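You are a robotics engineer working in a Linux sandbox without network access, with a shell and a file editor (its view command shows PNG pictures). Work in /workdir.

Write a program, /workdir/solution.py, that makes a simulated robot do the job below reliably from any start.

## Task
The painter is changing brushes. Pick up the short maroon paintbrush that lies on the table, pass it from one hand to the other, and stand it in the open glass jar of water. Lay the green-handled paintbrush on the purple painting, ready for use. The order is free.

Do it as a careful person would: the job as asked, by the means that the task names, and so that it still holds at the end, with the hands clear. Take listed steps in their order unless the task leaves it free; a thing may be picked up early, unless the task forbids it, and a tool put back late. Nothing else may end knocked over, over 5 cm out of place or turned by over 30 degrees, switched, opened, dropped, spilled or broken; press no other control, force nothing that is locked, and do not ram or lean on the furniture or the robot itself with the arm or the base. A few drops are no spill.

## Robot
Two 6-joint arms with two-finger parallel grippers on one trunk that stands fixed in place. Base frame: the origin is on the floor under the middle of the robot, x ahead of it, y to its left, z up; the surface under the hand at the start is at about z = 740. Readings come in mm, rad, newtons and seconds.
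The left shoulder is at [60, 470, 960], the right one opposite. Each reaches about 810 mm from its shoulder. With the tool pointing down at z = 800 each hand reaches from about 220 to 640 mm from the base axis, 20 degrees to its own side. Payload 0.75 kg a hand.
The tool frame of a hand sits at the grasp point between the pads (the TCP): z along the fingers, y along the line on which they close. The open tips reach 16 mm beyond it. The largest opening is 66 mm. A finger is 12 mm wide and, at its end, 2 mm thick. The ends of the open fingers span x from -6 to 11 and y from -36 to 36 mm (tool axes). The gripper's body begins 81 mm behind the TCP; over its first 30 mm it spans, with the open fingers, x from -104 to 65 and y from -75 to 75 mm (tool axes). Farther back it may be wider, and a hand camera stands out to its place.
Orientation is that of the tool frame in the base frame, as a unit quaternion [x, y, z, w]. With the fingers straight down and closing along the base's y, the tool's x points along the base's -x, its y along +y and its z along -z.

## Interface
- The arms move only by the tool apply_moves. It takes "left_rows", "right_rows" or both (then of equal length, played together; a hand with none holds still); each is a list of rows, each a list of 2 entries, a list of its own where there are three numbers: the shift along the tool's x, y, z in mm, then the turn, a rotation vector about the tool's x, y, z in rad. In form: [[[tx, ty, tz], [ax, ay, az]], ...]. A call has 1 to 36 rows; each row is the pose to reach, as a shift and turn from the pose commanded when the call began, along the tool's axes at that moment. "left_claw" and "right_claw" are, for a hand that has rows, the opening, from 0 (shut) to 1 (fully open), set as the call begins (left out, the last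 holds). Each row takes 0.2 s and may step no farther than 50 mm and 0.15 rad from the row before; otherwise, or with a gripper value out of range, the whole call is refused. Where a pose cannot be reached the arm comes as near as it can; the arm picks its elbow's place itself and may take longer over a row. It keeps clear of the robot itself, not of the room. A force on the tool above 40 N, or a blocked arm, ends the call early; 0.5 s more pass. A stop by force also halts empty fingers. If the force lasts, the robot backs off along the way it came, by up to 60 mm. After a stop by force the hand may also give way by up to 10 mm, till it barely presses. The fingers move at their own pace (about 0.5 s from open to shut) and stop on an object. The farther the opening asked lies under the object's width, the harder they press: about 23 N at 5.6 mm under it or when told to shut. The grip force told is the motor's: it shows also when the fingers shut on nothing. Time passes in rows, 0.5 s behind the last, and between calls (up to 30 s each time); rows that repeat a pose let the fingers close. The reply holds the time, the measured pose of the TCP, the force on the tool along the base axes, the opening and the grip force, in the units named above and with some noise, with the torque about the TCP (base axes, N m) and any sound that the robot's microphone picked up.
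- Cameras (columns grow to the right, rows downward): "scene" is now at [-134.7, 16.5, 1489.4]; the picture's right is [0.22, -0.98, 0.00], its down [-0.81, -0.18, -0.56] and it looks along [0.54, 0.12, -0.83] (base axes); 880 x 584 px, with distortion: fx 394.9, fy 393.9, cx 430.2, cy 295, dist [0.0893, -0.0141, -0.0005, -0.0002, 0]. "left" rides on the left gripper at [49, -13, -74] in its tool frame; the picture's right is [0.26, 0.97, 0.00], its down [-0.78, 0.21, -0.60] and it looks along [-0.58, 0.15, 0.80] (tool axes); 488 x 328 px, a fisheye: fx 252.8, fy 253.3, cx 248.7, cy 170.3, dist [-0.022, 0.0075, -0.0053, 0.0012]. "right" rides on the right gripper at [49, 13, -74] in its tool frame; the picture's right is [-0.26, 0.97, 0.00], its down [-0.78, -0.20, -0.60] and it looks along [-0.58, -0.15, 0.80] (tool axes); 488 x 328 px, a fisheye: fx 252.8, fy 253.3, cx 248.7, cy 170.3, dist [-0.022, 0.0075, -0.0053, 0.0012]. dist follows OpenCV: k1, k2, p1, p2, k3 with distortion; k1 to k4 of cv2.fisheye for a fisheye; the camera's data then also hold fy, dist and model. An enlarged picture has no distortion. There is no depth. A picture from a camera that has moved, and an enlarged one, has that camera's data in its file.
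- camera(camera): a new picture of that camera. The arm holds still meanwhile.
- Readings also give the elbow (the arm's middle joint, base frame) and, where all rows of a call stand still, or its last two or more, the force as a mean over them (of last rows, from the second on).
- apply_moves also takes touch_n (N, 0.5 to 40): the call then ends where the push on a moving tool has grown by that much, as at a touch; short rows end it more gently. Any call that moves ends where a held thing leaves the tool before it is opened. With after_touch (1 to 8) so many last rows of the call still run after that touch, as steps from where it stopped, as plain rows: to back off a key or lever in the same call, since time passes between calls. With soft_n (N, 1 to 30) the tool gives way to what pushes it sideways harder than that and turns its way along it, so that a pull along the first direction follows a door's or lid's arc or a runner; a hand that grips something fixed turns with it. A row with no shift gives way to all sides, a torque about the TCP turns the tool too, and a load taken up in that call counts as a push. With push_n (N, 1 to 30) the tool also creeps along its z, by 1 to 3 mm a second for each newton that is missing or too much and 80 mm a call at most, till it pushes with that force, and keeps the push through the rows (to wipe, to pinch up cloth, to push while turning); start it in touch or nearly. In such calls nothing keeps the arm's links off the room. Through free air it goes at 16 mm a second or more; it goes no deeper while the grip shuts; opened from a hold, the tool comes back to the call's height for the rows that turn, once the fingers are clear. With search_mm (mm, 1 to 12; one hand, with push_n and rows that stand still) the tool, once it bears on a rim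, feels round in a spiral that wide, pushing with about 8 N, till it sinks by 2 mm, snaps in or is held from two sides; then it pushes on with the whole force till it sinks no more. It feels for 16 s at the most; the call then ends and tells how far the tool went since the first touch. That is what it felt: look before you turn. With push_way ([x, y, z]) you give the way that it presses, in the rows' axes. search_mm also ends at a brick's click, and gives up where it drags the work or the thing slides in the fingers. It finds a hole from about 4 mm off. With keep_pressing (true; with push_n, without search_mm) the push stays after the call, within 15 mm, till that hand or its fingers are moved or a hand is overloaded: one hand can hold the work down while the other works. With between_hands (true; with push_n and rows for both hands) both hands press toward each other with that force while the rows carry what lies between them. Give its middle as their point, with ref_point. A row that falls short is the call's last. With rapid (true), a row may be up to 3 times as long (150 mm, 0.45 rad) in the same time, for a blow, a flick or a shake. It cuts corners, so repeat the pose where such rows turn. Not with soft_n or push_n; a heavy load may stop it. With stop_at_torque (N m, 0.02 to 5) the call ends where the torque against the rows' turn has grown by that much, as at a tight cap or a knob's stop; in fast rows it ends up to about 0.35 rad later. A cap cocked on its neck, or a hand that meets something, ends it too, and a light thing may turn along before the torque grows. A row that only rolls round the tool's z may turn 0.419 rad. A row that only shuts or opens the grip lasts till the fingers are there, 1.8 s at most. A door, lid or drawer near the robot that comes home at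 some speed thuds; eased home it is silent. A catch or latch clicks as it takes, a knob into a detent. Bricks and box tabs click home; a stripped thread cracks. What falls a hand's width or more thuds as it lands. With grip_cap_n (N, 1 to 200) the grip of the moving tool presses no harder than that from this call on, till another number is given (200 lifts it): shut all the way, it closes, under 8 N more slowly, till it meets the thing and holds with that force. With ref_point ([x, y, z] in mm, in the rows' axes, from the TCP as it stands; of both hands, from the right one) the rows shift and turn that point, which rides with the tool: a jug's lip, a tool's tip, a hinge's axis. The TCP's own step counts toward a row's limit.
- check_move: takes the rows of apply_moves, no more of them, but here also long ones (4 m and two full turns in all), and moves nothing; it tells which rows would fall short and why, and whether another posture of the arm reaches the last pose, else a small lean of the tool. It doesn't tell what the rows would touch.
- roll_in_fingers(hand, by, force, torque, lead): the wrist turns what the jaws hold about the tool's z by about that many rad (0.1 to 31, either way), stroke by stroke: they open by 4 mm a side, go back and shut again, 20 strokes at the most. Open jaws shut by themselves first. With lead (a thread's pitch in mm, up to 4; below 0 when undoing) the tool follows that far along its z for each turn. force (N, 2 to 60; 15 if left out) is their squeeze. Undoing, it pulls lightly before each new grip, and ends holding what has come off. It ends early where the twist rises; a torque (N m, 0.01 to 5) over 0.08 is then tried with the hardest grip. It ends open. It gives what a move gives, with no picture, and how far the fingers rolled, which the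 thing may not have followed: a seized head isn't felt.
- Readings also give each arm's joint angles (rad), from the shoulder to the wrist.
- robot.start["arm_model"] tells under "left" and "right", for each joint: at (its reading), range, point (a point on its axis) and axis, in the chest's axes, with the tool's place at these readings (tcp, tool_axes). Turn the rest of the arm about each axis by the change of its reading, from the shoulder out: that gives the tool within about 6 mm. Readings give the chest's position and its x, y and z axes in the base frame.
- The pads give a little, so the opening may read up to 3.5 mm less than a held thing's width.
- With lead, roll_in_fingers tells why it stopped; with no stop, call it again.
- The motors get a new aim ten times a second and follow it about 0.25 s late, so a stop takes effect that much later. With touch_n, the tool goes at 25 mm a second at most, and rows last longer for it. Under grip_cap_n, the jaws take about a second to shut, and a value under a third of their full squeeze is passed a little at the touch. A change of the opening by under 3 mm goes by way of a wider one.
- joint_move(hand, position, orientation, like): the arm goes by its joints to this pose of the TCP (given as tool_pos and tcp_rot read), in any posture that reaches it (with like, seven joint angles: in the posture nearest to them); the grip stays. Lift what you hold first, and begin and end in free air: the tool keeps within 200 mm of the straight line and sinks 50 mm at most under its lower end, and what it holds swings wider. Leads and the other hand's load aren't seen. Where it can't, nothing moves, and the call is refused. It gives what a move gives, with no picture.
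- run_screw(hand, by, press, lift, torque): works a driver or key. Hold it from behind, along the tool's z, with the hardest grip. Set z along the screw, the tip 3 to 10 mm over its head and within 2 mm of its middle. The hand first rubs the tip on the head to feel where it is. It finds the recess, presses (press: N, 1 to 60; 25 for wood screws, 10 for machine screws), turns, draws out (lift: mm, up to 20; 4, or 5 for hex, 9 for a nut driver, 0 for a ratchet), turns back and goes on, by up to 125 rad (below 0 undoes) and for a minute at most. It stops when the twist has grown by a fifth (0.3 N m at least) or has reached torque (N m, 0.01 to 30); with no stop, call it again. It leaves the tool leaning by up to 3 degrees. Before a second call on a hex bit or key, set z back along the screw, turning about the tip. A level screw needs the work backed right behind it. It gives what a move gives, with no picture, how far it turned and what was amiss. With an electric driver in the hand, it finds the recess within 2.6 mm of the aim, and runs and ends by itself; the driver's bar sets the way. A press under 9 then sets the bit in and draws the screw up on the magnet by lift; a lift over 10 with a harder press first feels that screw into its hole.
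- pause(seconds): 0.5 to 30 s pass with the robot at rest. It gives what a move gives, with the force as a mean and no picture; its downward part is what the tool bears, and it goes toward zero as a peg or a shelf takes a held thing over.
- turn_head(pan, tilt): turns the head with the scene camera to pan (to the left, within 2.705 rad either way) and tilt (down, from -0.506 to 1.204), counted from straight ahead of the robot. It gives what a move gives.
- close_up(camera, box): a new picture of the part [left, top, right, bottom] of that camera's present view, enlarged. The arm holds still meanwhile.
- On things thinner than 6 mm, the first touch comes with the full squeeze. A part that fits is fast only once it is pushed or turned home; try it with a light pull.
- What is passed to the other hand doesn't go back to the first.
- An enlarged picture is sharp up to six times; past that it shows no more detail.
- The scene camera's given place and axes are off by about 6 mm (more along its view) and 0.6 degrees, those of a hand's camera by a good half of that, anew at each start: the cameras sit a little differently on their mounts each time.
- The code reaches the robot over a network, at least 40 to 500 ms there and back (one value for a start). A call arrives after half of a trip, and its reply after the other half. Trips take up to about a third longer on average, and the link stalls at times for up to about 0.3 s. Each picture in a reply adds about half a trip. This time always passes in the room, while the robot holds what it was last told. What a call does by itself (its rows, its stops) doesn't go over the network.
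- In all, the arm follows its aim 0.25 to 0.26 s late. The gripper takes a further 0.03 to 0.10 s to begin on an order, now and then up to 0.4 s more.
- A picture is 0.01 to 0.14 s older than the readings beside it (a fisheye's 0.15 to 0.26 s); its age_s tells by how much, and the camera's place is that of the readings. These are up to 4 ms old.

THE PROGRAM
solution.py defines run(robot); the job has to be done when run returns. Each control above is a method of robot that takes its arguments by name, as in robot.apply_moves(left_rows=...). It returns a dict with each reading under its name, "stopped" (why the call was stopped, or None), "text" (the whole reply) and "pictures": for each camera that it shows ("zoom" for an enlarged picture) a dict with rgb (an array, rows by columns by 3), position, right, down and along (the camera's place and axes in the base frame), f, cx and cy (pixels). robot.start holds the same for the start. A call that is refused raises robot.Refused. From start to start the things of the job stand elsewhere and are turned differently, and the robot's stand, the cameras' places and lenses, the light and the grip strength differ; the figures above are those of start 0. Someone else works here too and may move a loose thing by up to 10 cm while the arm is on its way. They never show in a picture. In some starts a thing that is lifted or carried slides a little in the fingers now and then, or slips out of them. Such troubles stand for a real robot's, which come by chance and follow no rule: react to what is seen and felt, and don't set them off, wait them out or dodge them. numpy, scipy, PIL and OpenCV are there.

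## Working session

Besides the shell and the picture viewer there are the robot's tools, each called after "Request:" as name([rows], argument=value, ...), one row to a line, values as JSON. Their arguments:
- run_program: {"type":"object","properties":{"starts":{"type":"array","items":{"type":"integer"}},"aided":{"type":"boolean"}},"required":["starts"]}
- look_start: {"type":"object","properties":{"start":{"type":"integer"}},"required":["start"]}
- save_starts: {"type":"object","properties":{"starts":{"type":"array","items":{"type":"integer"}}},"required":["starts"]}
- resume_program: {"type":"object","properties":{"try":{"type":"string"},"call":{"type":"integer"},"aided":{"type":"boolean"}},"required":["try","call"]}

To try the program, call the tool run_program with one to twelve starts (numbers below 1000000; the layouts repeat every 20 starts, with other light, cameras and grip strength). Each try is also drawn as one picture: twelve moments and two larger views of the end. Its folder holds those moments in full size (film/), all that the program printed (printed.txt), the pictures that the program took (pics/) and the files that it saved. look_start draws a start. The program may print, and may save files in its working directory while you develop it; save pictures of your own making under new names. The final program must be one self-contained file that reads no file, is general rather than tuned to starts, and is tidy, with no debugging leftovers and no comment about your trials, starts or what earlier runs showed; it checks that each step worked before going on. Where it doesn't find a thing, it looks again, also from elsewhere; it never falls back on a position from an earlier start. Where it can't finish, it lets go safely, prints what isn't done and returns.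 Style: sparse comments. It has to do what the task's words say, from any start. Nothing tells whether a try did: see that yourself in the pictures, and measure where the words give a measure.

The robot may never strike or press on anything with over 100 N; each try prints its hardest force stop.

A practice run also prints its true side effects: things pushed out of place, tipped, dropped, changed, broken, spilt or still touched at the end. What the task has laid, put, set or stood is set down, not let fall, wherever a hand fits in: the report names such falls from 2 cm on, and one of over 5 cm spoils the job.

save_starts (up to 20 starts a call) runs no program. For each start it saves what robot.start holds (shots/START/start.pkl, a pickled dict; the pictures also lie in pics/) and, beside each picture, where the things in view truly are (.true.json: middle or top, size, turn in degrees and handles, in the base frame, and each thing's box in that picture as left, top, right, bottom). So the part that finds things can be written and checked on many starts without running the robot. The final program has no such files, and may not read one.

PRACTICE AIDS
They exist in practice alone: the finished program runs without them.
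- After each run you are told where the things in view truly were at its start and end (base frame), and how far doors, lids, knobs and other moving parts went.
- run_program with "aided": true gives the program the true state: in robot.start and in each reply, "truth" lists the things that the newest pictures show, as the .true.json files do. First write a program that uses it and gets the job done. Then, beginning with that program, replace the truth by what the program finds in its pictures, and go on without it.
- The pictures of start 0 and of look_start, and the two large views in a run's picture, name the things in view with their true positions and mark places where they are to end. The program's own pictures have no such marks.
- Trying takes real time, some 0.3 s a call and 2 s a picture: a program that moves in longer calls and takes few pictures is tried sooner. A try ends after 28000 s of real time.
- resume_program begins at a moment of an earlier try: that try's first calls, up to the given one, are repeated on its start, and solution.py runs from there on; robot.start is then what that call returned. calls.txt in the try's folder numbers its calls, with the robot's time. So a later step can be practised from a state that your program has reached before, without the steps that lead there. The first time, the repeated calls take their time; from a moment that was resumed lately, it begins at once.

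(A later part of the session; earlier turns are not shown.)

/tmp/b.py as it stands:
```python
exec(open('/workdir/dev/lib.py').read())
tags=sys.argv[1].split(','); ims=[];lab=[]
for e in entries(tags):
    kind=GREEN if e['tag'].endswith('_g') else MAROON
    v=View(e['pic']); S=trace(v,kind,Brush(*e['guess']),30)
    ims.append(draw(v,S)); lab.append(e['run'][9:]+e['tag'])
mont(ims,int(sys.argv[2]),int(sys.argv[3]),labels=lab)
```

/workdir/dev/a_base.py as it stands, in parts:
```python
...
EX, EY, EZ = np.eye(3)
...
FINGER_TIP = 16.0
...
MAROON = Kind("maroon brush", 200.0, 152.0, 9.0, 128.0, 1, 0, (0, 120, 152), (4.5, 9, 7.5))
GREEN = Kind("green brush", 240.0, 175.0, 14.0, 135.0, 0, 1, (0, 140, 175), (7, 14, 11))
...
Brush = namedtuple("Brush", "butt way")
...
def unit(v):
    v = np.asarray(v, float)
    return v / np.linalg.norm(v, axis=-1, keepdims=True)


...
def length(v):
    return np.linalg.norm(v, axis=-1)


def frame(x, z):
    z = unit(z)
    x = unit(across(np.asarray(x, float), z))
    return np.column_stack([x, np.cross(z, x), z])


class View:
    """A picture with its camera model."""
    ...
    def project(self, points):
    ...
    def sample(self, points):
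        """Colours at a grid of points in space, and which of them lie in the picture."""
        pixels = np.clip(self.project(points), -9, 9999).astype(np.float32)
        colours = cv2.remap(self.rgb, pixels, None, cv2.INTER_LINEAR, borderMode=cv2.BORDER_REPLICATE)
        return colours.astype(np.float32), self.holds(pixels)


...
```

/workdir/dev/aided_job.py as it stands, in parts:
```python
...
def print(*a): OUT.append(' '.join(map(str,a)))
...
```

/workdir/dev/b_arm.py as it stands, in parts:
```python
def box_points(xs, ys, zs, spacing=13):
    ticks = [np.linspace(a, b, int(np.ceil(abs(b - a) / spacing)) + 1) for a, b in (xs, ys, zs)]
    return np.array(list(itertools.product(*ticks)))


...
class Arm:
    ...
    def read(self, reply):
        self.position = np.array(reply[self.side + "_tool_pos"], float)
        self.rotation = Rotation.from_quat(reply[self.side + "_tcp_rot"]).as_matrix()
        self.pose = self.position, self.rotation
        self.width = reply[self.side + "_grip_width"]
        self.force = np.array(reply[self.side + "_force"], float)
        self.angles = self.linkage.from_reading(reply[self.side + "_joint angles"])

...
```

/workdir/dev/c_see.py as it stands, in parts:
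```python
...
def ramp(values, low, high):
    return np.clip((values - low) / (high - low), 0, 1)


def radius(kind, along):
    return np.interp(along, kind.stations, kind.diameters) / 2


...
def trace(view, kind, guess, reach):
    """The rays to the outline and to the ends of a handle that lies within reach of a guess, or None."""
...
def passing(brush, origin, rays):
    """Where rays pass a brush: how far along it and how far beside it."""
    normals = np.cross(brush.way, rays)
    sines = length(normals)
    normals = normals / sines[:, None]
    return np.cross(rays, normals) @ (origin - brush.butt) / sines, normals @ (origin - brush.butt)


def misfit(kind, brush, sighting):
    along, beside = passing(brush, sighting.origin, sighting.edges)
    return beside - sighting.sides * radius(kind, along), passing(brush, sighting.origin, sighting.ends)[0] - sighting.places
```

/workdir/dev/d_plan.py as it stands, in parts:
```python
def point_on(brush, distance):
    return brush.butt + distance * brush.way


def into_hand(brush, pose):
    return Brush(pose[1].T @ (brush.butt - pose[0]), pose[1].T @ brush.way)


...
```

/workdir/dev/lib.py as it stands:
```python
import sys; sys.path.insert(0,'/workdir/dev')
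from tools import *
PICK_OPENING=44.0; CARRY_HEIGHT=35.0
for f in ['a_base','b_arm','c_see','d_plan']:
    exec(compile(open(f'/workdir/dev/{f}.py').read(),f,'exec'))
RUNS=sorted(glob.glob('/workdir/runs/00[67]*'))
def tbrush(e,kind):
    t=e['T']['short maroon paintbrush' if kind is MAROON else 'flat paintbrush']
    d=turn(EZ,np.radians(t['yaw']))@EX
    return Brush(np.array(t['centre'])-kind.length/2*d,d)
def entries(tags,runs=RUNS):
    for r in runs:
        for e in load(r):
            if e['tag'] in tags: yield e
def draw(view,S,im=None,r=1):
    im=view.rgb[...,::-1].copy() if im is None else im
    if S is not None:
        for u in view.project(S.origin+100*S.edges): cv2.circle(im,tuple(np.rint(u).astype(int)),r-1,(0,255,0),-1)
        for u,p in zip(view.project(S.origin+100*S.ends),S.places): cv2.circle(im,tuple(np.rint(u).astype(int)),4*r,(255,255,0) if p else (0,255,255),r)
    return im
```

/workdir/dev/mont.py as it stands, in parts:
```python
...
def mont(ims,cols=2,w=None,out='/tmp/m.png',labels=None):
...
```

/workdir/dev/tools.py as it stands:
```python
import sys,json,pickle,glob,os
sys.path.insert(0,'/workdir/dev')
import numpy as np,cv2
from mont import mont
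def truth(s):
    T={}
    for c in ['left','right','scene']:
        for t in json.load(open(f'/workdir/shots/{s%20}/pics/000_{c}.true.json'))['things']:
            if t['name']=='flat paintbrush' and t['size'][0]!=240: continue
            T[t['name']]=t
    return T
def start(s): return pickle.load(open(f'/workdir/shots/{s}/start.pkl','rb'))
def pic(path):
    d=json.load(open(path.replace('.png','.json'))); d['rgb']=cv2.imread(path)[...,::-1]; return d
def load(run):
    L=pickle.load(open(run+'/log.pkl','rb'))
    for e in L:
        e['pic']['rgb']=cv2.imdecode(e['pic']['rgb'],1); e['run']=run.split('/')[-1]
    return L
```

View /tmp/m.png

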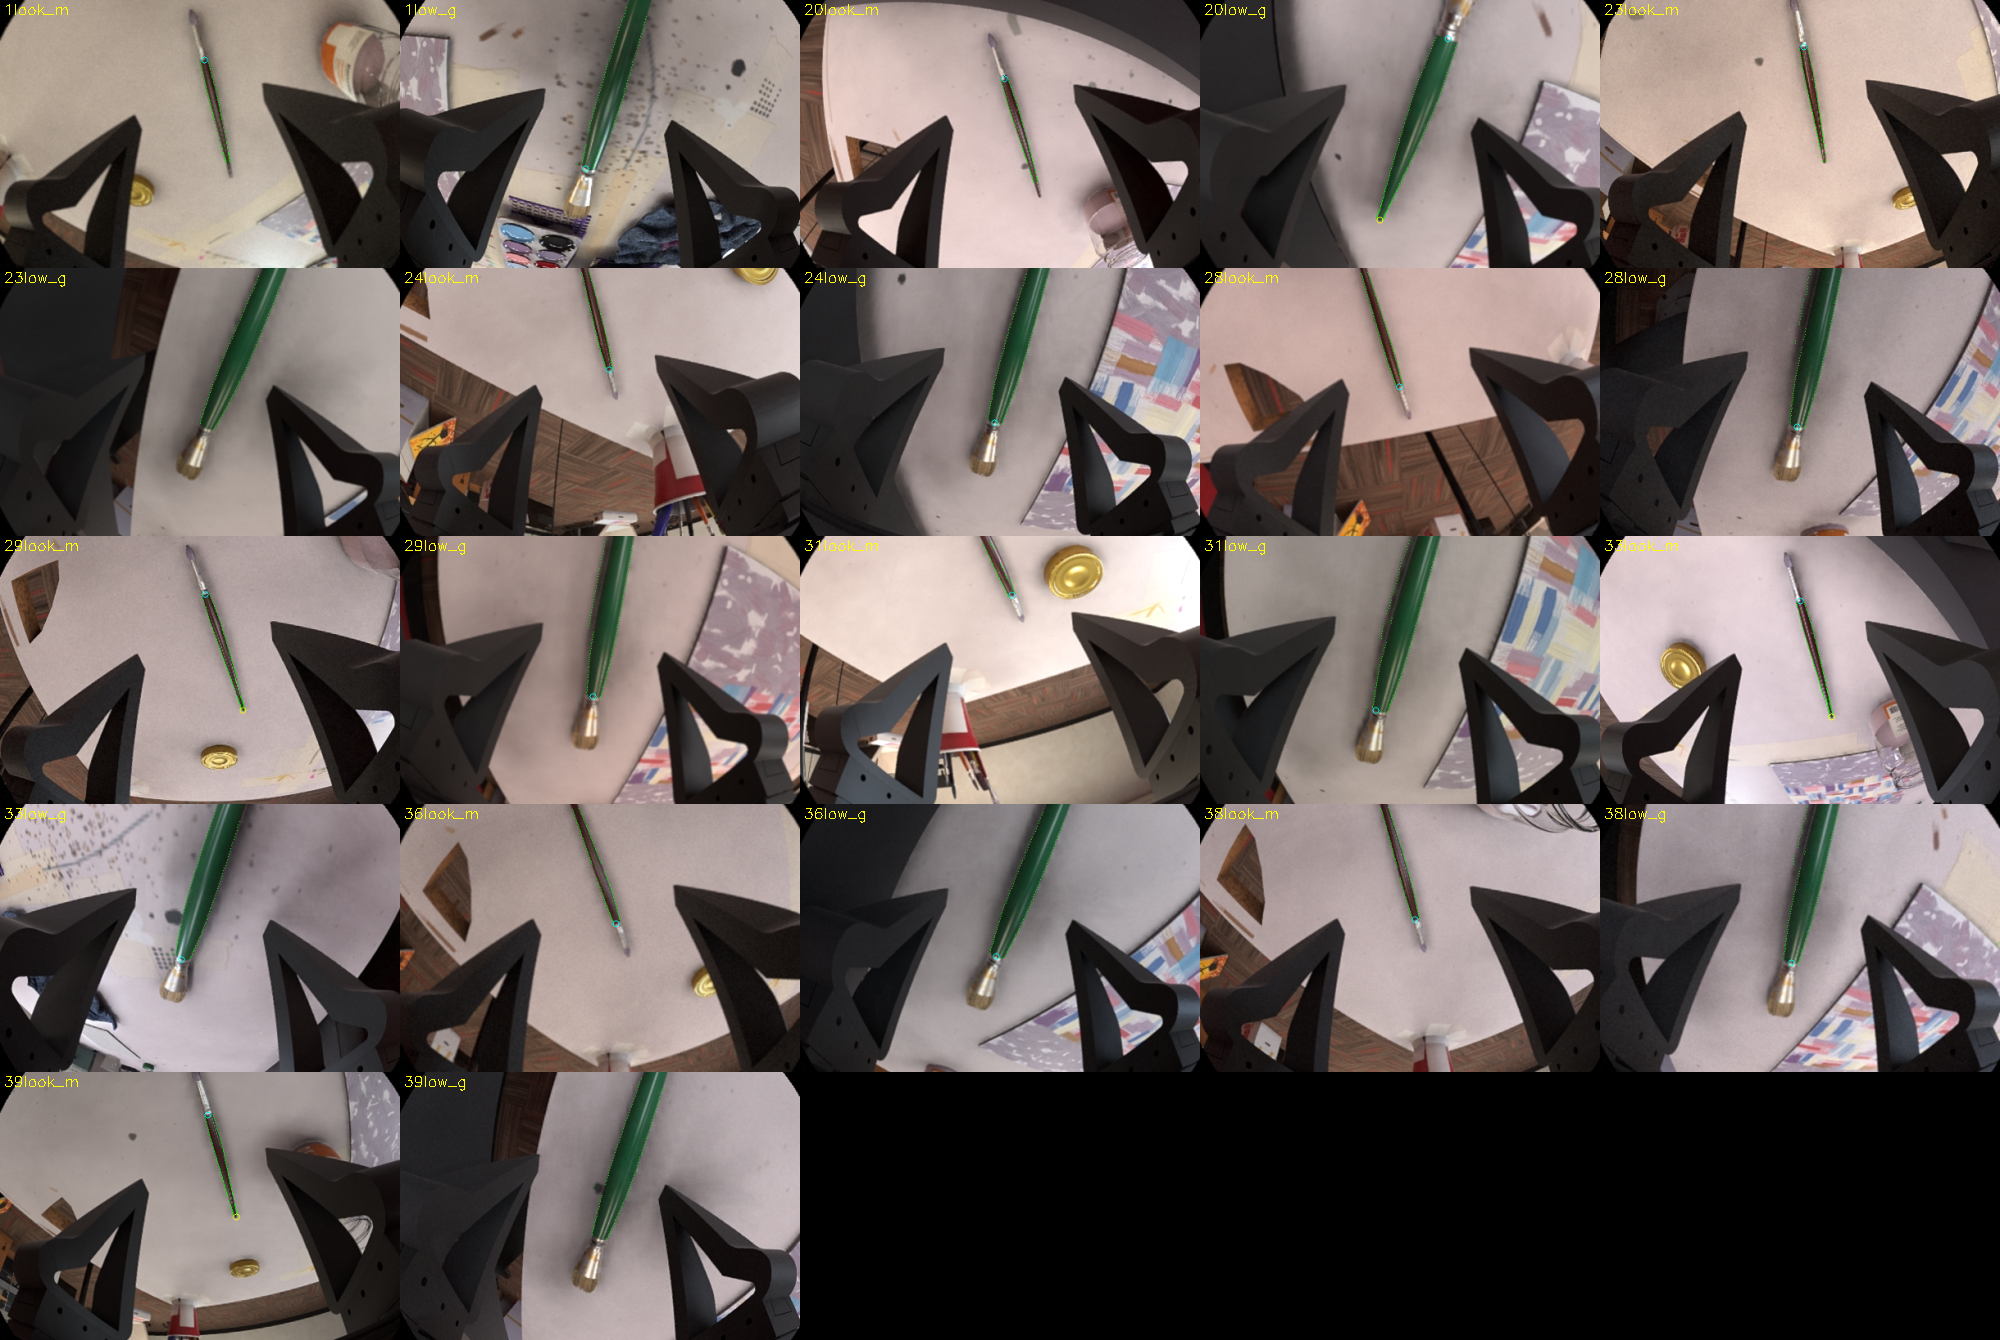

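```bash
cd /workdir; cat > /tmp/a.py <<'E'
exec(open('/workdir/dev/lib.py').read())
np.set_printoptions(linewidth=200,suppress=True,precision=1)
D=[]
for e in entries(['look_m','look_g','low_m','low_g']):
    v=View(e['pic']); p,R,w=e[e['cam']]
    g=cv2.resize(cv2.GaussianBlur(v.rgb[...,1].astype(np.float32),(0,0),0.6)/v.white[1],None,fx=4,fy=4,interpolation=cv2.INTER_CUBIC)
    cs,_=cv2.findContours((g<0.55).astype(np.uint8),cv2.RETR_LIST,cv2.CHAIN_APPROX_NONE)
    c=(np.vstack([c[:,0] for c in cs if len(c)>400])+0.5)/4-0.5
    D.append((e,v,p,R,w,cKDTree(c)))
def outline(m,w):
    out=[]
    for s in (-1,1):
        P=np.array([[m[0],w/2+m[1],-6],[m[2],w/2+m[5],16],[m[3],w/2,16],[m[4],w/2,-6]])*[1,s,1]
        out+= [np.linspace(P[0],P[1],10)[:-1],np.linspace(P[1],P[2],6)[1:-1],np.linspace(P[2],P[3],10)[1:]]
    return np.vstack(out)
def res(m,t,d):
    e,v,p,R,w,tree=d
    return tree.query(v.project((outline(m,w)-t)@R.T+p))[0]
m=np.array([14,8,7,-2,-8,0.]); T=np.zeros((len(D),3))
for it in range(6):
    C=[]
    for i,d in enumerate(D):
        rs=[least_squares(lambda t:res(m,t,d),t0,loss='soft_l1',diff_step=None,jac='3-point',x_scale=1) for t0 in ([T[i]] if it>1 else [T[i],[3,0,0],[-3,0,0],[0,3,0],[0,-3,0]])]
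        r=min(rs,key=lambda r:r.cost); T[i]=r.x; C.append(r.cost)
    C=np.array(C); ok=C<np.median(C)*1.5
    m=least_squares(lambda m:np.concatenate([res(m,T[i]-T[ok].mean(0)*[1,0,0],D[i]) for i in np.flatnonzero(ok)]),m,loss='soft_l1').x
    print(m,np.median(C),T[ok].mean(0),T[ok].std(0))
for i,d in enumerate(D): print(d[0]['run'],d[0]['tag'],T[i],round(C[i],1),end=' | ' if i%2==0 else '\n')
ims=[]
for i in (0,2,8,14):
    e,v,p,R,w,tree=D[i]; im=cv2.resize(v.rgb[...,::-1],None,fx=3,fy=3)
    for u in v.project((outline(m,w)-T[i])@R.T+p): cv2.circle(im,tuple(np.rint(u*3+1).astype(int)),2,(0,255,0),-1)
    ims.append(im[240:720,300:1200])
mont(ims,2)
E
python3 /tmp/a.py
```

```text
[13.5  8.7  8.9 -1.9 -5.8 -0.6] 23.9811122370758 [-0.7 -0.5 -0. ] [2.  2.  4.1]
[13.6  8.7  9.  -1.8 -5.6 -0.6] 5.273097223518464 [-0.1 -0.4  0.3] [2.  1.9 4. ]
[13.6  8.7  9.  -1.8 -5.6 -0.6] 5.243171287955743 [ 0.  -0.4  0.2] [2.1 1.9 4.1]
[13.6  8.7  9.1 -1.8 -5.5 -0.6] 5.226490884568232 [-0.  -0.4  0.4] [2.1 1.9 4.1]
[13.5  8.8  9.  -1.8 -5.6 -0.6] 5.2370553282486885 [ 0.1 -0.4  0.2] [2.1 2.  4.1]
[13.5  8.8  9.  -1.8 -5.6 -0.6] 5.235459790336574 [ 0.  -0.4  0.2] [2.1 2.  4.1]
006_start1 look_m [-1.1  1.4  0.7] 4.1 | 006_start1 low_m [-0.8  1.2  0.5] 6.8
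006_start1 look_g [ 1.6 -2.2 -0.8] 53.6 | 006_start1 low_g [ 1.1 -2.1  0.5] 8.0
007_start20 look_m [ 2.1 -2.9 -0.2] 4.9 | 007_start20 low_m [ 1.9 -2.8 -0.4] 4.4
007_start20 look_g [  8.2 -12.6 -13.4] 127.9 | 007_start20 low_g [ 0.2 -3.   4.2] 5.5
007_start23 look_m [-0.5 -1.  -1.9] 3.5 | 007_start23 low_m [ 0.1 -1.1 -2. ] 3.7
007_start23 look_g [  81.9  -94.2 -176.8] 43.1 | 007_start23 low_g [  6.3  -8.5 -11.1] 135.9
007_start24 look_m [ 5.2  4.9 -9.6] 97.4 | 007_start24 low_m [ 3.7  5.5 -5.5] 5.2
007_start24 look_g [ 2.1  1.1 -8.1] 24.8 | 007_start24 low_g [ 1.9  0.9 -7.2] 2.9
007_start28 look_m [-0.3 -1.5 -1. ] 4.9 | 007_start28 low_m [-0.5 -1.5 -1. ] 3.9
007_start28 look_g [ 1.5 -1.  -3.7] 8.1 | 007_start28 low_g [ 1.3 -0.8 -4.1] 4.0
007_start29 look_m [ 0.3 -0.8  4.3] 4.7 | 007_start29 low_m [ 0.1 -0.6  4.4] 4.2
007_start29 look_g [ 5.1 -0.1 -5.1] 2.6 | 007_start29 low_g [ 5.   0.1 -4.9] 5.2
007_start31 look_m [-0.9 -4.7 -3.3] 3.4 | 007_start31 low_m [-0.8 -4.6 -4. ] 58.2
007_start31 look_g [-2.7  2.5  0.8] 4.8 | 007_start31 low_g [-2.4  2.4  1.2] 5.3
007_start33 look_m [-0.7  0.8  3.8] 7.4 | 007_start33 low_m [-0.4  0.8  3. ] 7.3
007_start33 look_g [-1.7  0.6  4. ] 8.1 | 007_start33 low_g [-1.4  1.   4.4] 3.0
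007_start36 look_m [-3.4 -2.3  8.8] 2.0 | 007_start36 low_m [-3.4 -2.1  8.5] 2.3
007_start36 look_g [ 1.5 -4.4 -4.1] 142.1 | 007_start36 low_g [ 1.3 -4.4 -2.2] 8.6
007_start38 look_m [-0.7 -1.3  3.8] 3.7 | 007_start38 low_m [-0.9 -1.4  3.3] 3.3
007_start38 look_g [ 0.2  0.3 -1.8] 3.8 | 007_start38 low_g [ 0.5 -0.1 -2.2] 7.7
007_start39 look_m [-1.6 -0.5 -5.9] 71.4 | 007_start39 low_m [-2.  -0.9 -5.3] 3.3
007_start39 look_g [ 17.5 -13.2 -41.2] 101.3 | 007_start39 low_g [ 1.6  2.1 -6.7] 147.8
```

View /tmp/m.png

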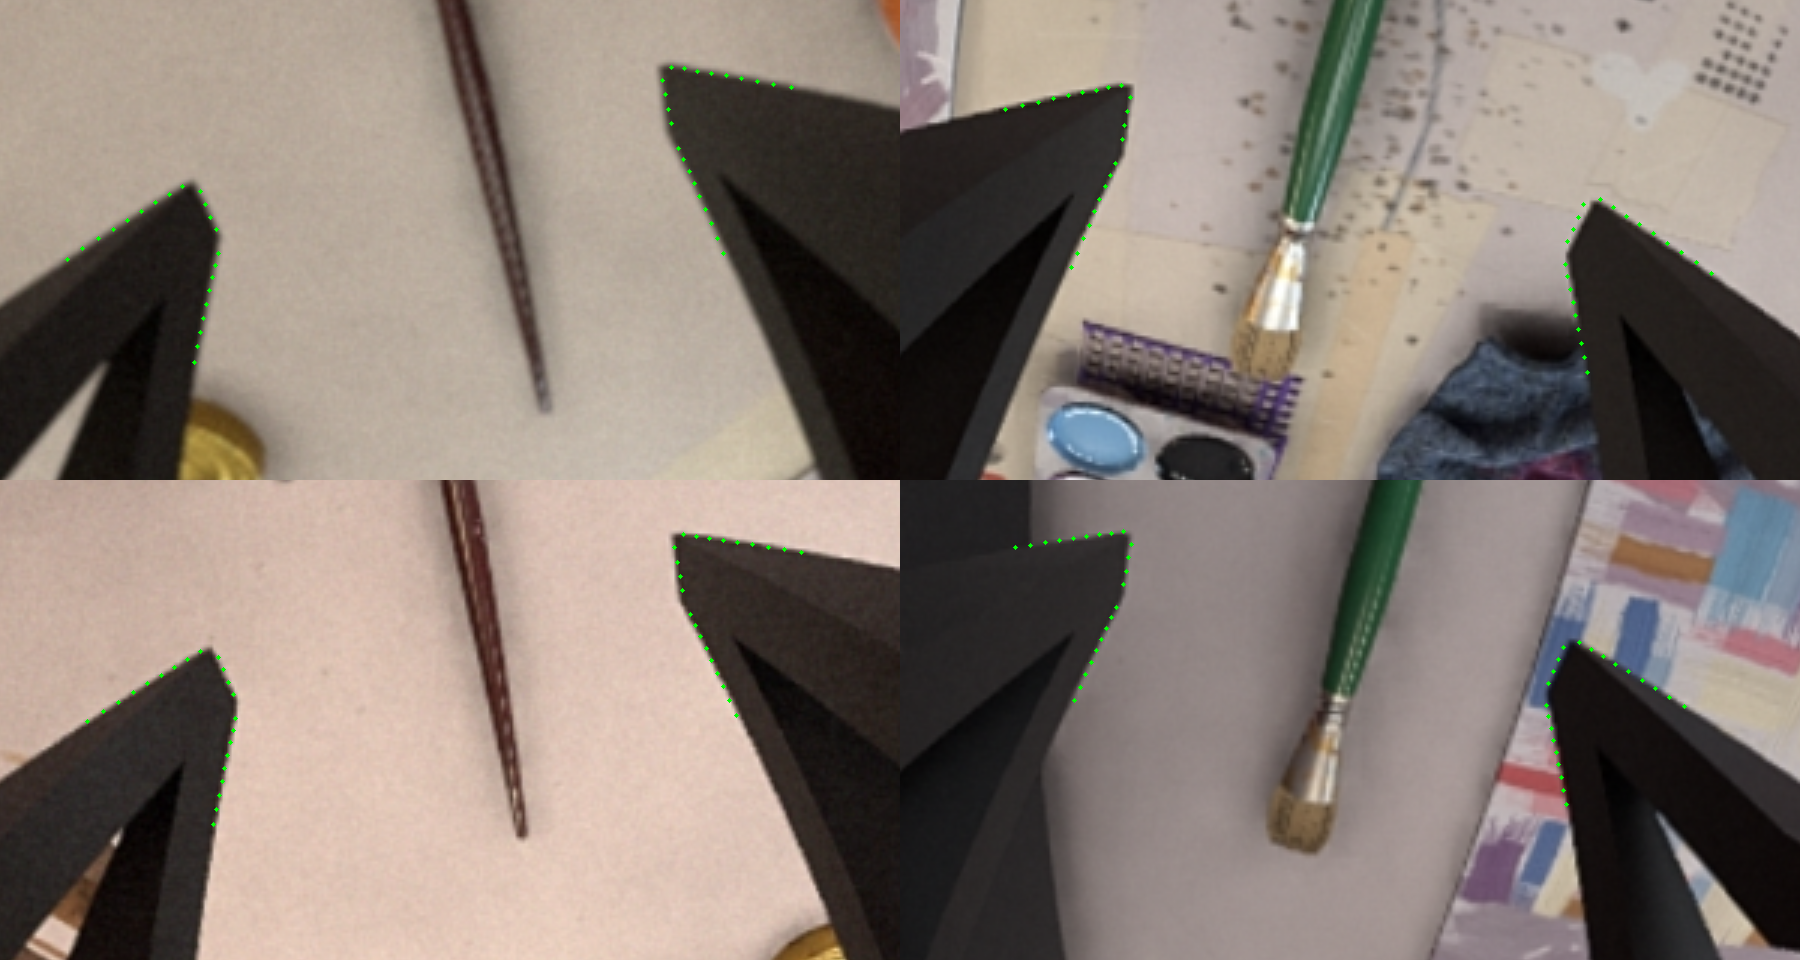

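```bash
cd /workdir; cat >> dev/c_see.py <<'E'


def fit_brush(kind, sightings, prior, place_spread, way_spread):
    """The brush that best explains the sightings, and the share of the outline that agrees with it."""
    def brush(change):
        way = unit(prior.way + change[3:] * way_spread)
        return Brush(point_on(prior, kind.belly) + change[:3] * place_spread - kind.belly * way, way)

    def errors(change, slack):
        parts = [change]
        for sighting in sightings:
            beside, along = misfit(kind, brush(change), sighting)
            noise = slack * (0.1 + length(sighting.origin - prior.butt) / 2000)
            parts += [0.3 * np.arcsinh(beside / noise), 2 * np.arcsinh(along / noise / 16)]
        return np.concatenate(parts)

    change = np.zeros(6)
    for slack in (10, 3, 1):
        change = least_squares(errors, change, args=(slack,)).x
    beside = np.concatenate([misfit(kind, brush(change), sighting)[0] for sighting in sightings])
    return brush(change), np.mean(np.abs(beside) < 0.06 * kind.thickness)


def find_mount(view, pose, opening):
    """How well the fingertips show, and how far they tell that the hand's camera sits from its given place."""
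    corners = np.array([[13.5, 8.8, -6], [9, -0.6, FINGER_TIP], [-1.8, 0, FINGER_TIP], [-5.6, 0, -6]]) + opening / 2 * EY
    shares = np.linspace(0.1, 0.9, 6)[:, None, None]
    outline = (corners[:-1] + shares * np.diff(corners, axis=0)).reshape(-1, 3)
    tangents = np.tile(np.diff(corners, axis=0), (len(shares), 1))
    outline = np.vstack([outline, outline * [1, -1, 1]]) @ pose[1].T + pose[0]
    tangents = np.vstack([tangents, tangents * [-1, 1, -1]]) @ pose[1].T
    outward = unit(np.cross(outline - view.origin, tangents))
    offset = np.zeros(3)
    for span, gap in ((12, 1.3), (2.5, 0.7), (0.8, 0.5)):
        offsets = offset + box_points(*[(-span, span)] * 3, span / 8)
        points = outline - (offsets @ pose[1].T)[:, None]
        outer, inner = (view.sample(points + side * gap * outward)[0][..., 1] / view.white[1] for side in (1, -1))
        best = np.tanh(2 * (outer - inner)).sum(1).argmax()
        offset = offsets[best]
    return np.mean(ramp(outer[best] - inner[best], 0.05, 0.3)), offset
E
cat >> dev/lib.py <<'E'
MOUNT={}
def cal(e):
    v=View(e['pic'])
    if e['cam']=='scene': return v
    key=(e['run'],e['cam'])
    if key not in MOUNT:
        MOUNT[key]=max((find_mount(View(x['pic']),x[x['cam']][:2],x[x['cam']][2]) for x in load('/workdir/runs/'+e['run']) if x['cam']==e['cam'] and x[x['cam']][2]>60 and x['pic'].get('model')=='fisheye'),key=lambda r:r[0])[1]
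    v.origin=v.origin+e[e['cam']][1]@MOUNT[key]
    return v
np.set_printoptions(linewidth=200,suppress=True,precision=1)
E
cat > /tmp/a.py <<'E'
exec(open('/workdir/dev/lib.py').read())
import time
for r in RUNS:
  L=load(r)
  for cam in ('left','right'):
    out=[]
    for e in L:
        if e['cam']==cam and e[cam][2]>60 and e['pic'].get('model')=='fisheye':
            t=time.time(); q,o=find_mount(View(e['pic']),e[cam][:2],e[cam][2]); out.append(f'{q:.2f}{o}')
    print(r[-7:],cam[0],*out)
print(time.time()-t)
Q=[]
for s in range(20):
    st=start(s)
    for cam in ('left','right'):
        Q.append(round(find_mount(View(st['pictures'][cam]),(np.array(st[cam+'_tool_pos']),Rotation.from_quat(st[cam+'_tcp_rot']).as_matrix()),st[cam+'_grip_width'])[0],2))
print(*Q)
E
python3 /tmp/a.py
```

```text
_start1 l 0.91[ 4.1 -1.8  0.2] 0.88[ 3.8 -1.8  0.6] 0.83[ 3.5 -1.8  1. ] 0.95[ 1.3 -2.5  0. ] 1.00[ 1.2 -2.4  0.1]
_start1 r 1.00[-1.   1.6  0.2] 1.00[-0.8  1.4  0.1]
start20 l 0.69[-0.9 -4.   3.8] 0.80[-0.5 -3.9  3.3] 0.66[-0.6 -3.4  3.6] 0.51[ 4.8 -8.8 -5.7] 0.99[-0.1 -3.1  4.9]
start20 r 1.00[ 2.2 -2.7 -0.4] 1.00[ 1.8 -2.6 -0.3]
start23 l 0.89[-0.7 -2.   0.8] 0.97[-0.4 -2.1  0.9] 0.98[-0.5 -2.2  1. ] 0.53[-1.3 -0.5  6.9] 0.70[ 4.7 -7.2 -5.8]
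start23 r 1.00[-0.4 -0.8 -2.3] 1.00[ 0.1 -1.  -2.1]
start24 l 0.87[ 1.9 -0.1 -7.5] 0.78[ 2.5 -0.3 -8.5] 0.67[ 2.7  0.3 -9.4] 0.96[ 1.9  1.1 -7.2] 0.97[ 1.9  0.9 -7.3]
start24 r 0.89[ 3.9  5.5 -5.9] 1.00[ 3.8  5.7 -5.8]
start28 l 0.90[ 2.5 -2.4 -3.6] 0.79[  4.8  -1.2 -10.1] 0.97[ 2.5 -2.4 -3.2] 1.00[ 1.5 -1.2 -4. ] 1.00[ 1.3 -0.9 -4. ]
start28 r 1.00[-0.2 -1.3 -1.6] 1.00[-0.4 -1.4 -1. ]
start29 l 0.59[ 4.4 -0.4 -6. ] 0.80[ 4.5 -0.4 -5.6] 0.61[ 4.3 -0.2 -5.7] 1.00[ 5.  -0.3 -5.1] 0.98[ 5.   0.  -4.8]
start29 r 1.00[ 0.3 -0.6  4. ] 1.00[ 0.2 -0.4  4.2]
start31 l 0.61[-1.9  4.   2.4] 0.52[-0.9  4.6 -0.8] 0.52[ 1.6  6.  -7. ] 1.00[-2.8  2.4  0.8] 1.00[-2.4  2.4  1.1]
start31 r 1.00[-0.8 -4.6 -4. ] 0.89[-0.7 -4.7 -4.2]
start33 l 0.92[0.1 1.4 4. ] 0.95[0.2 1.7 4.3] 1.00[-0.1  1.5  4.5] 1.00[-1.8  0.6  4. ] 1.00[-1.4  0.9  4.2]
start33 r 0.99[-0.5  1.1  3.1] 0.99[-0.4  0.9  2.9]
start36 l 0.99[ 0.1 -1.6 -2.9] 0.94[ 0.1 -1.7 -2.5] 0.99[-0.1 -1.5 -2.6] 0.90[ 1.1 -4.3 -2. ] 1.00[ 1.2 -4.5 -1.9]
start36 r 1.00[-3.3 -2.2  8.5] 1.00[-3.4 -2.   8.4]
start38 l 0.80[-1.7  1.  -2.6] 0.88[-1.6  1.2 -2.4] 0.94[-1.6  1.1 -2.6] 0.99[ 0.1  0.2 -1.6] 0.97[ 0.6 -0.1 -2.1]
start38 r 1.00[-0.6 -1.2  3.3] 1.00[-0.9 -1.3  3.3]
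start39 l 0.91[ 2.3  1.8 -2.1] 1.00[ 2.3  2.2 -1.8] 0.90[ 2.3  2.  -1.6] 0.55[-2.1  5.7  3.1] 0.80[ 0.9  2.7 -3.1]
start39 r 0.94[-1.6 -0.5 -4.9] 1.00[-2.  -0.8 -5.2]
0.11181020736694336
0.95 1.0 0.91 1.0 0.85 0.97 1.0 1.0 0.97 0.92 0.99 1.0 0.78 0.92 0.98 0.97 0.98 0.93 0.94 1.0 0.89 0.98 0.94 0.95 1.0 0.9 0.99 1.0 0.99 0.85 1.0 1.0 0.9 1.0 0.78 0.96 0.9 0.99 0.98 0.92
```

```bash
cd /workdir; cat > /tmp/a.py <<'E'
exec(open('/workdir/dev/lib.py').read())
np.set_printoptions(precision=2)
for r in [RUNS[0],RUNS[8]]:
  L=load(r)
  for cam in ('left',):
    for e in L:
        if e['cam']==cam:
            v=View(e['pic']); p,R,w=e[cam]
            q,o=find_mount(v,(p,R),w)
            print(e['tag'],w,R.T@(v.origin-p),100*R.T@v.axes[2],round(q,2),o,v.project(p+R@(np.array([9,w/2,16])-o)),v.project(p+R@(np.array([9,-w/2,16])-o)))
E
python3 /tmp/a.py
```

```text
take_far 66.0 [ 47.19 -13.12 -74.18] [-57.7   15.47  80.2 ] 0.91 [ 4.09 -1.81  0.21] [331.01 144.34] [175.96 107.12]
take_far 66.0 [ 47.35 -13.29 -74.24] [-57.78  15.51  80.13] 0.88 [ 3.77 -1.81  0.61] [331.66 144.26] [176.14 106.87]
take_near 66.0 [ 47.68 -13.2  -74.56] [-57.71  15.45  80.18] 0.83 [ 3.46 -1.81  1.04] [331.62 144.52] [175.91 107.31]
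held_l 5.1 [ 47.37 -13.15 -74.78] [-57.72  15.57  80.16] 0.38 [15.3 -6.1 15.3] [267.48 172.81] [254.44 170.01]
look_g 66.0 [ 49.76 -12.06 -73.8 ] [-57.61  15.07  80.35] 0.95 [ 1.29 -2.48  0.01] [331.45 144.52] [175.91 107.15]
low_g 66.0 [ 49.88 -12.33 -73.69] [-57.62  15.21  80.31] 1.0 [ 1.19 -2.38  0.1 ] [331.6  144.82] [175.92 107.22]
held_g 12.1 [ 49.44 -12.41 -73.76] [-57.52  15.14  80.4 ] 0.47 [-5.49  0.31 15.1 ] [274.83 129.58] [239.42 121.  ]
take_far 66.0 [ 49.71 -13.88 -73.35] [-57.62  15.19  80.3 ] 0.99 [ 0.1  -1.6  -2.85] [332.65 139.57] [179.69 102.37]
take_far 66.0 [ 49.66 -13.65 -73.5 ] [-57.66  15.16  80.28] 0.94 [ 0.11 -1.71 -2.55] [332.74 139.74] [179.61 102.14]
take_near 66.0 [ 49.73 -13.98 -73.51] [-57.51  15.19  80.38] 0.99 [-0.1  -1.5  -2.59] [332.83 139.72] [179.69 102.34]
held_l 5.1 [ 49.77 -13.85 -73.71] [-57.54  15.33  80.34] 0.4 [-6.85 -0.3  13.6 ] [270.81 123.7 ] [256.13 120.06]
look_g 66.0 [ 48.83 -11.71 -73.83] [-57.72  15.68  80.13] 0.9 [ 1.07 -4.29 -2.05] [332.66 139.78] [179.6  102.41]
low_g 66.0 [ 48.46 -11.19 -73.91] [-57.62  15.39  80.27] 1.0 [ 1.19 -4.5  -1.93] [333.01 139.8 ] [179.65 102.24]
held_g 12.6 [ 48.8  -11.68 -74.25] [-57.61  15.55  80.24] 0.47 [-6.36 -1.3  14.99] [278.31 125.06] [241.52 116.  ]
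```

```bash
cd /workdir; python3 - <<'E'
s=open('dev/c_see.py').read()
s=s.replace('''    """How well the fingertips show, and how far they tell that the hand's camera sits from its given place."""''','''    """How well the fingertips show, and where they tell that the hand's camera sits in the tool frame."""''')
s=s.replace("0.05, 0.3)), offset\n","0.05, 0.3)), pose[1].T @ (view.origin - pose[0]) + offset\n")
open('dev/c_see.py','w').write(s)
s=open('dev/lib.py').read()
s=s.replace("v.origin=v.origin+e[e['cam']][1]@MOUNT[key]","v.origin=e[e['cam']][0]+e[e['cam']][1]@MOUNT[key]")
open('dev/lib.py','w').write(s)
E
cat > /tmp/a.py <<'E'
exec(open('/workdir/dev/lib.py').read())
for tags,kind in [(['zoom_m'],MAROON),(['tile'],GREEN)]:
  A=[];W=[];Ls=[]
  for e in entries(tags):
    v=View(e['pic']); b=tbrush(e,kind); S=trace(v,kind,b,30)
    if S is None: continue
    b,q=fit_brush(kind,[S],b,[50,50,.1],[.5,.5,.001]); S=trace(v,kind,b,5)
    a,d=passing(b,S.origin,S.edges); en=passing(b,S.origin,S.ends)[0]
    if len(en)==2: Ls.append(en[1]-en[0]); A+=list(a-en.mean()+kind.handle/2);W+=list(2*d*S.sides)
  A=np.array(A);W=np.array(W); print(np.array(Ls),np.mean(Ls))
  st=np.r_[3,np.arange(10,kind.handle,5),kind.handle-3]
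  print(*[f'{s:.0f}:{np.median(W[abs(A-s)<2.5]):.2f}' for s in st])
for r in RUNS:
  print(r[-7:],end=' ')
  for e in entries(['take_far','take_near','held_l'],[r]):
    v=cal(e); g=Brush(*e['guess']); S=trace(v,MAROON,g,35)
    if S is None: print('none',end=' | '); continue
    b,q=fit_brush(MAROON,[S],g,15,0.1)
    S=trace(v,MAROON,b,5)
    if S is None: print('none2',end=' | '); continue
    b,q=fit_brush(MAROON,[S],g,15,0.1)
    h=into_hand(b,e['left'][:2]); s=-h.butt[0]/h.way[0]
    if e['tag']=='take_far': print(point_on(h,45),end=' ')
    else: print(round(s),point_on(h,s)[1:],end=' ')
    print(f'{np.degrees(np.arcsin(h.way[2])):.0f} q{q:.2f} n{len(S.edges)}e{len(S.ends)}',end=' | ')
  print(e['left'][2])
E
python3 /tmp/a.py; python3 /tmp/b.py take_far 5 400
```

```text
[152.  150.5 150.  161.  156.  150.5 158.  152.5 159.  157.  150. ] 154.22096145030707
3:4.50 10:4.50 15:4.95 20:4.95 25:5.40 30:5.40 35:5.61 40:5.85 45:5.85 50:6.30 55:6.30 60:6.67 65:6.75 70:6.88 75:7.20 80:7.20 85:7.65 90:7.65 95:8.10 100:8.10 105:8.44 110:8.55 115:8.55 120:8.55 125:8.55 130:8.23 135:8.10 140:7.65 145:7.20 150:7.20 149:7.20
[174.  170.  173.5 170.  171.5 171.  177.  170.5 173.5] 172.3258488755472
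3:6.30 10:6.93 15:7.00 20:7.23 25:7.45 30:7.69 35:8.07 40:8.37 45:8.59 50:8.96 55:9.09 60:9.50 65:9.84 70:10.28 75:10.38 80:10.89 85:11.47 90:11.56 95:12.29 100:12.56 105:12.81 110:13.15 115:13.22 120:13.97 125:14.16 130:14.08 135:14.17 140:14.71 145:14.27 150:13.69 155:13.67 160:13.31 165:12.75 170:12.41 172:12.31
_start1 [ -3.4 -10.3  64.1] 19 q1.00 n144e1 | [ 4.9 28.6 52.1] 18 q0.99 n120e1 | 54 [ 4.8 15. ] 18 q0.99 n155e1 | 41 [0.7 9.3] 20 q0.83 n95e0 | 5.1
start20 [-21.6   4.9  60.7] 20 q0.98 n164e1 | none | 78 [ 8.4 15.7] 20 q0.93 n162e1 | 35 [-1.4 -4.7] 25 q0.76 n75e0 | 5.5
start23 [-12.4  -8.6  74.2] 15 q1.00 n151e1 | [-6.1 36.  56.8] 16 q0.99 n145e1 | 66 [ 2.4 25. ] 16 q1.00 n158e1 | 39 [-0.7 10. ] 21 q0.82 n91e0 | 5.4
start24 [-2.5 -5.6 61.6] 17 q1.00 n138e1 | [10.9 40.7 33.9] 18 q0.96 n114e1 | 56 [ 2.4 12.5] 17 q0.99 n145e1 | 57 [ 0.9 13. ] 17 q0.98 n142e1 | 5.0
start28 [  6.  -13.8  58.9] 21 q1.00 n128e1 | [22.2 32.2 36.9] 22 q0.94 n127e1 | 43 [-2.1  6.4] 21 q1.00 n139e0 | 43 [1.7 7.5] 20 q0.87 n126e0 | 4.8
start29 [-2.8 -5.7 61.7] 24 q0.98 n151e1 | [40.3 25.4 25.1] 29 q0.64 n42e1 | 56 [2.4 9.3] 24 q0.96 n159e1 | 57 [ 2.1 10.4] 24 q0.99 n146e1 | 3.2
start31 [-13.6 -18.5  55.1] 22 q0.96 n75e0 | none | none | 33 [  1.3 -15.9] 25 q0.75 n80e0 | 0.0
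start33 [ 1.3 -6.5 58.4] 22 q0.93 n134e1 | [ 2.5 39.3 51.9] 17 q0.91 n142e1 | 53 [ 4.5 10.9] 20 q0.98 n148e1 | 53 [ 0.7 10.3] 21 q0.95 n132e1 | 5.1
start36 [ -6.8 -23.5  68.4] 22 q1.00 n113e1 | [-1.1 20.3 55.2] 21 q0.97 n116e1 | 58 [-3.2 15.3] 23 q1.00 n125e1 | 39 [1.1 8.8] 24 q0.89 n81e0 | 5.1
start38 [  4.  -14.1  69.1] 18 q1.00 n105e1 | [ 0.  16.4 65.8] 19 q0.98 n134e1 | 50 [-5.  10.3] 17 q0.96 n130e1 | 42 [0.8 3.4] 21 q0.99 n110e0 | 3.2
start39 [  7.6 -18.6  59.7] 20 q1.00 n122e1 | [18.7 30.4 38.2] 22 q0.98 n130e1 | 44 [-6.8  8.4] 21 q0.98 n132e1 | 43 [1.  8.9] 22 q0.97 n125e1 | 5.0
```

View /tmp/m.png

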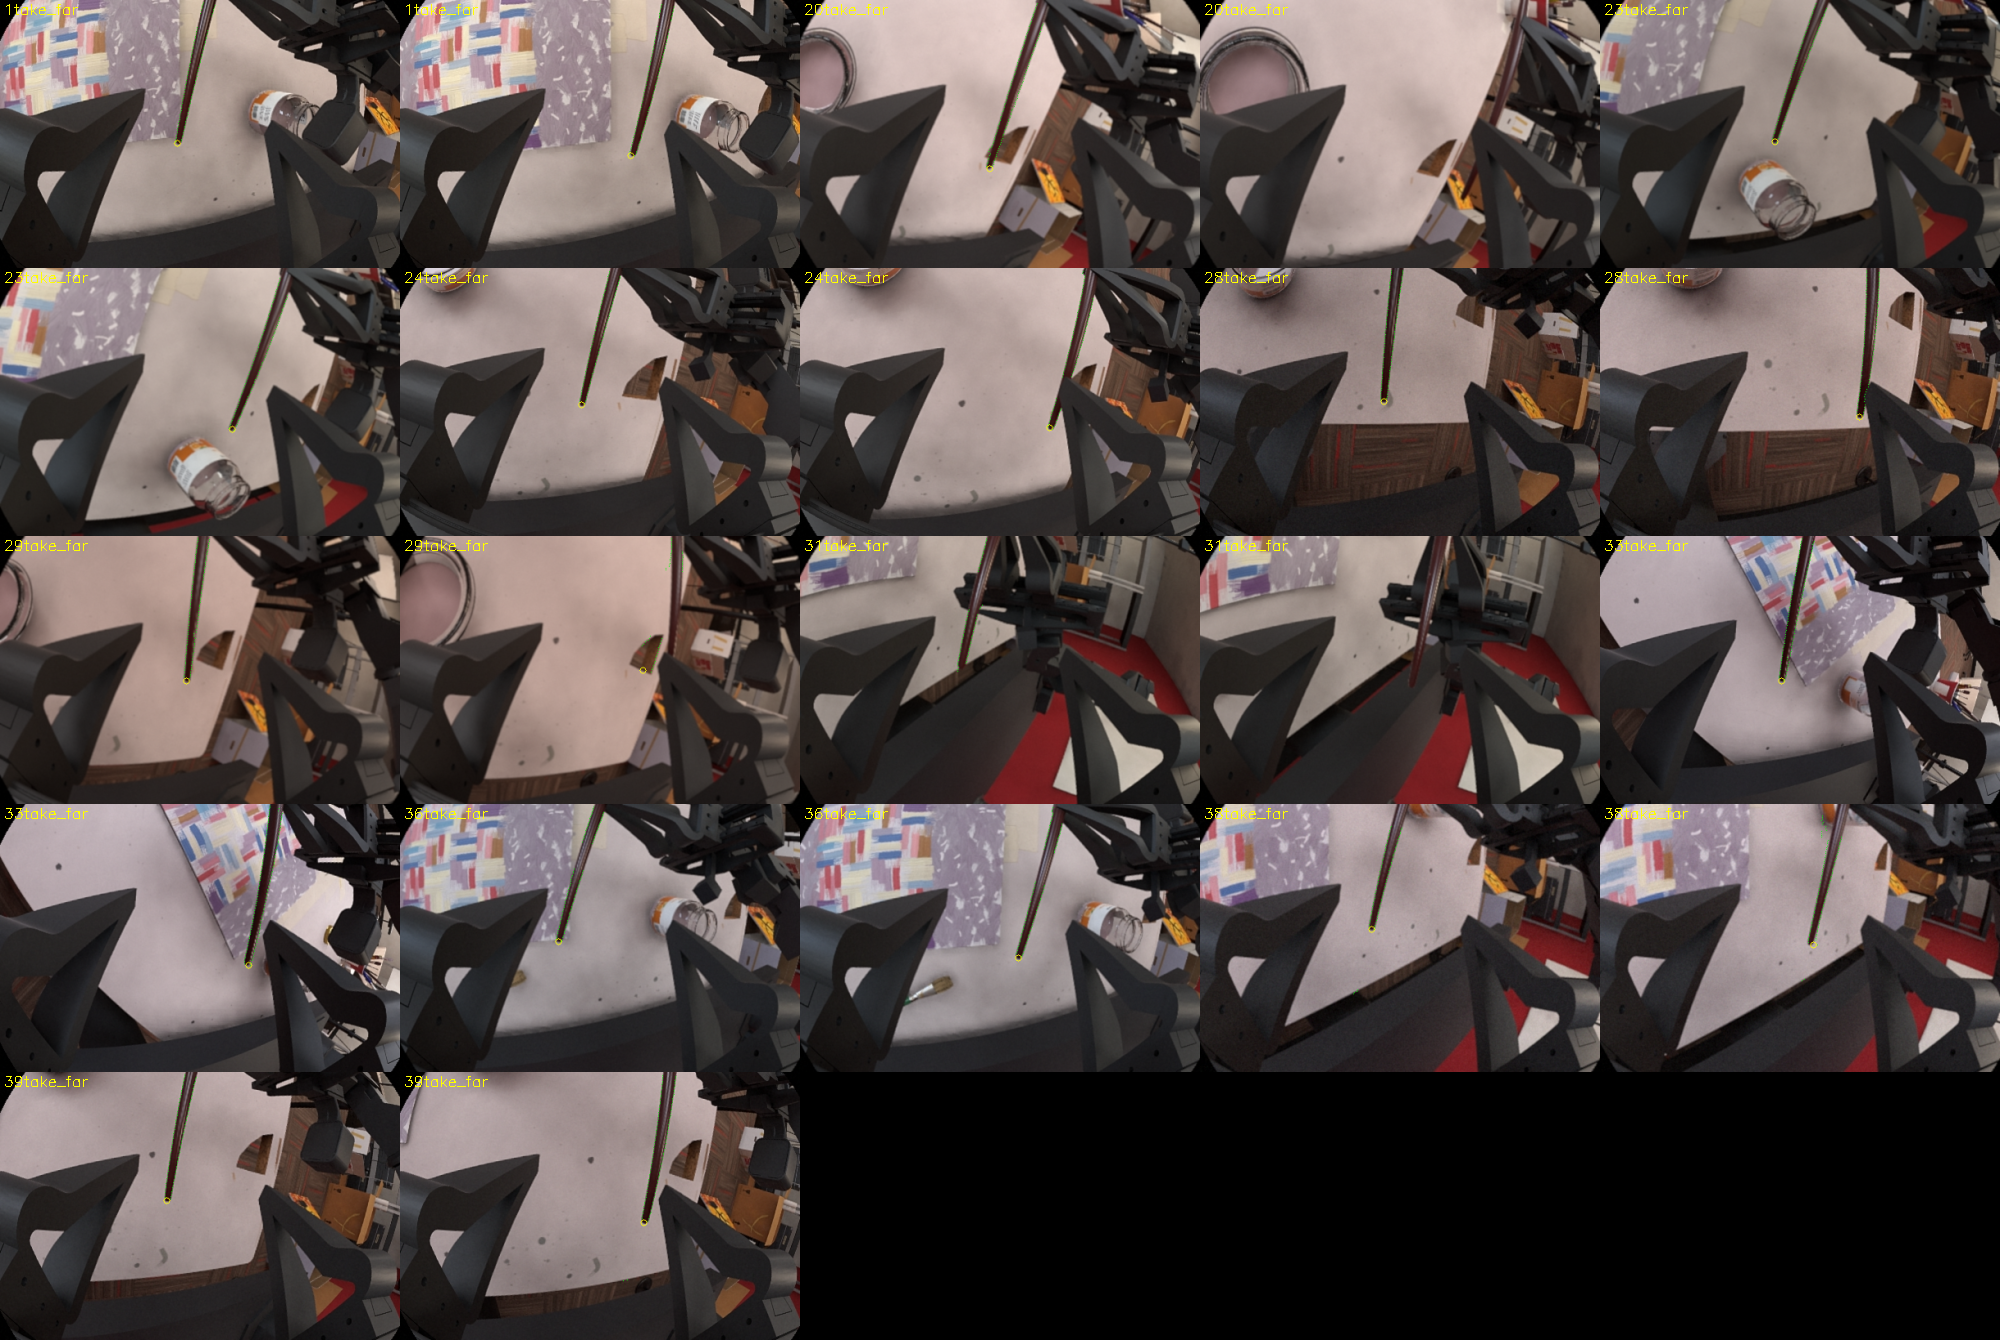

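```bash
cd /workdir; cat > /tmp/a.py <<'E'
exec(open('/workdir/dev/lib.py').read())
np.set_printoptions(precision=2)
for e in entries(['take_near']):
    v=cal(e); g=Brush(*e['guess']); S=trace(v,MAROON,g,35)
    if S is None: continue
    b,q=fit_brush(MAROON,[S],g,15,0.1)
    al=np.arange(45,80,.25); n=unit(np.cross(b.way,b.butt-v.origin))
    t=np.arange(-2,3.01,.25)
    G=b.butt+al[:,None,None]*b.way-(radius(MAROON,al)[:,None]+t)[...,None]*n
    c=v.sample(G)[0][...,1]
    def half(c):
        p=c.mean(0); lo=p[:6].min(); hi=p[-3:].mean(); p=(p-lo)/(hi-lo); k=np.argmax(p>0.5); return t[k-1]+(.5-p[k-1])/(p[k]-p[k-1])*.25
    print(e['run'][-2:],c.mean(0).round().astype(int),round(half(c),2),round(half(c**2.2),2))
E
python3 /tmp/a.py
cat > /tmp/c.py <<'E'
exec(open('/workdir/dev/lib.py').read())
ims=[];lab=[]
for r in RUNS:
  for tag in ('dip_scene','dip_hand'):
    es=list(entries([tag],[r]))
    if not es: continue
    e=es[0] if tag=='dip_scene' else es[-1]; v=View(e['pic']); p,R,w=e['left']
    n=unit(np.cross(EZ,p-v.origin)); a=np.arange(-70,70,.4)
    G=p-a[:,None,None]*EZ-a[:,None]*n
    ims.append((255*(v.sample(G)[0][...,::-1]/255)**.6).astype(np.uint8)); lab.append(f"{r[-2:]} {w}")
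mont(ims,6,330,labels=lab)
E
python3 /tmp/c.py
```

```text
t1 [ 28  29  27  23  19  18  26  53  96 137 159 165 164 162 162 161 161 161 161 161 161] -0.04 0.12
20 [ 22  27  35  43  49  51  54  67  89 114 135 149 160 168 173 177 179 180 180 180 180] 0.12 0.35
23 [ 23  26  28  29  28  30  39  59  84 108 125 135 138 139 138 137 137 137 137 137 137] -0.04 0.17
24 [ 35  47  54  51  38  26  28  51  90 127 150 157 157 156 155 155 155 155 155 154 155] 0.0 0.15
28 [ 47  74  95  92  68  41  31  50  93 138 161 166 165 163 163 162 162 162 162 162 163] 0.05 0.14
29 [ 36  45  56  65  68  66  66  76  94 114 129 137 140 139 138 137 136 135 134 134 133] -0.12 0.1
33 [ 29  31  33  38  49  58  59  64  87 110 121 123 123 123 124 125 126 127 128 129 131] -0.09 0.1
36 [ 53  57  53  42  31  25  34  58  91 124 148 158 161 160 159 159 159 158 158 158 158] 0.0 0.18
38 [ 25  24  23  23  22  21  28  47  76 105 125 133 136 135 135 134 134 135 134 134 134] 0.01 0.19
39 [ 47  70  86  77  50  28  25  46  88 129 148 151 149 148 148 147 148 148 148 148 148] -0.0 0.11
```

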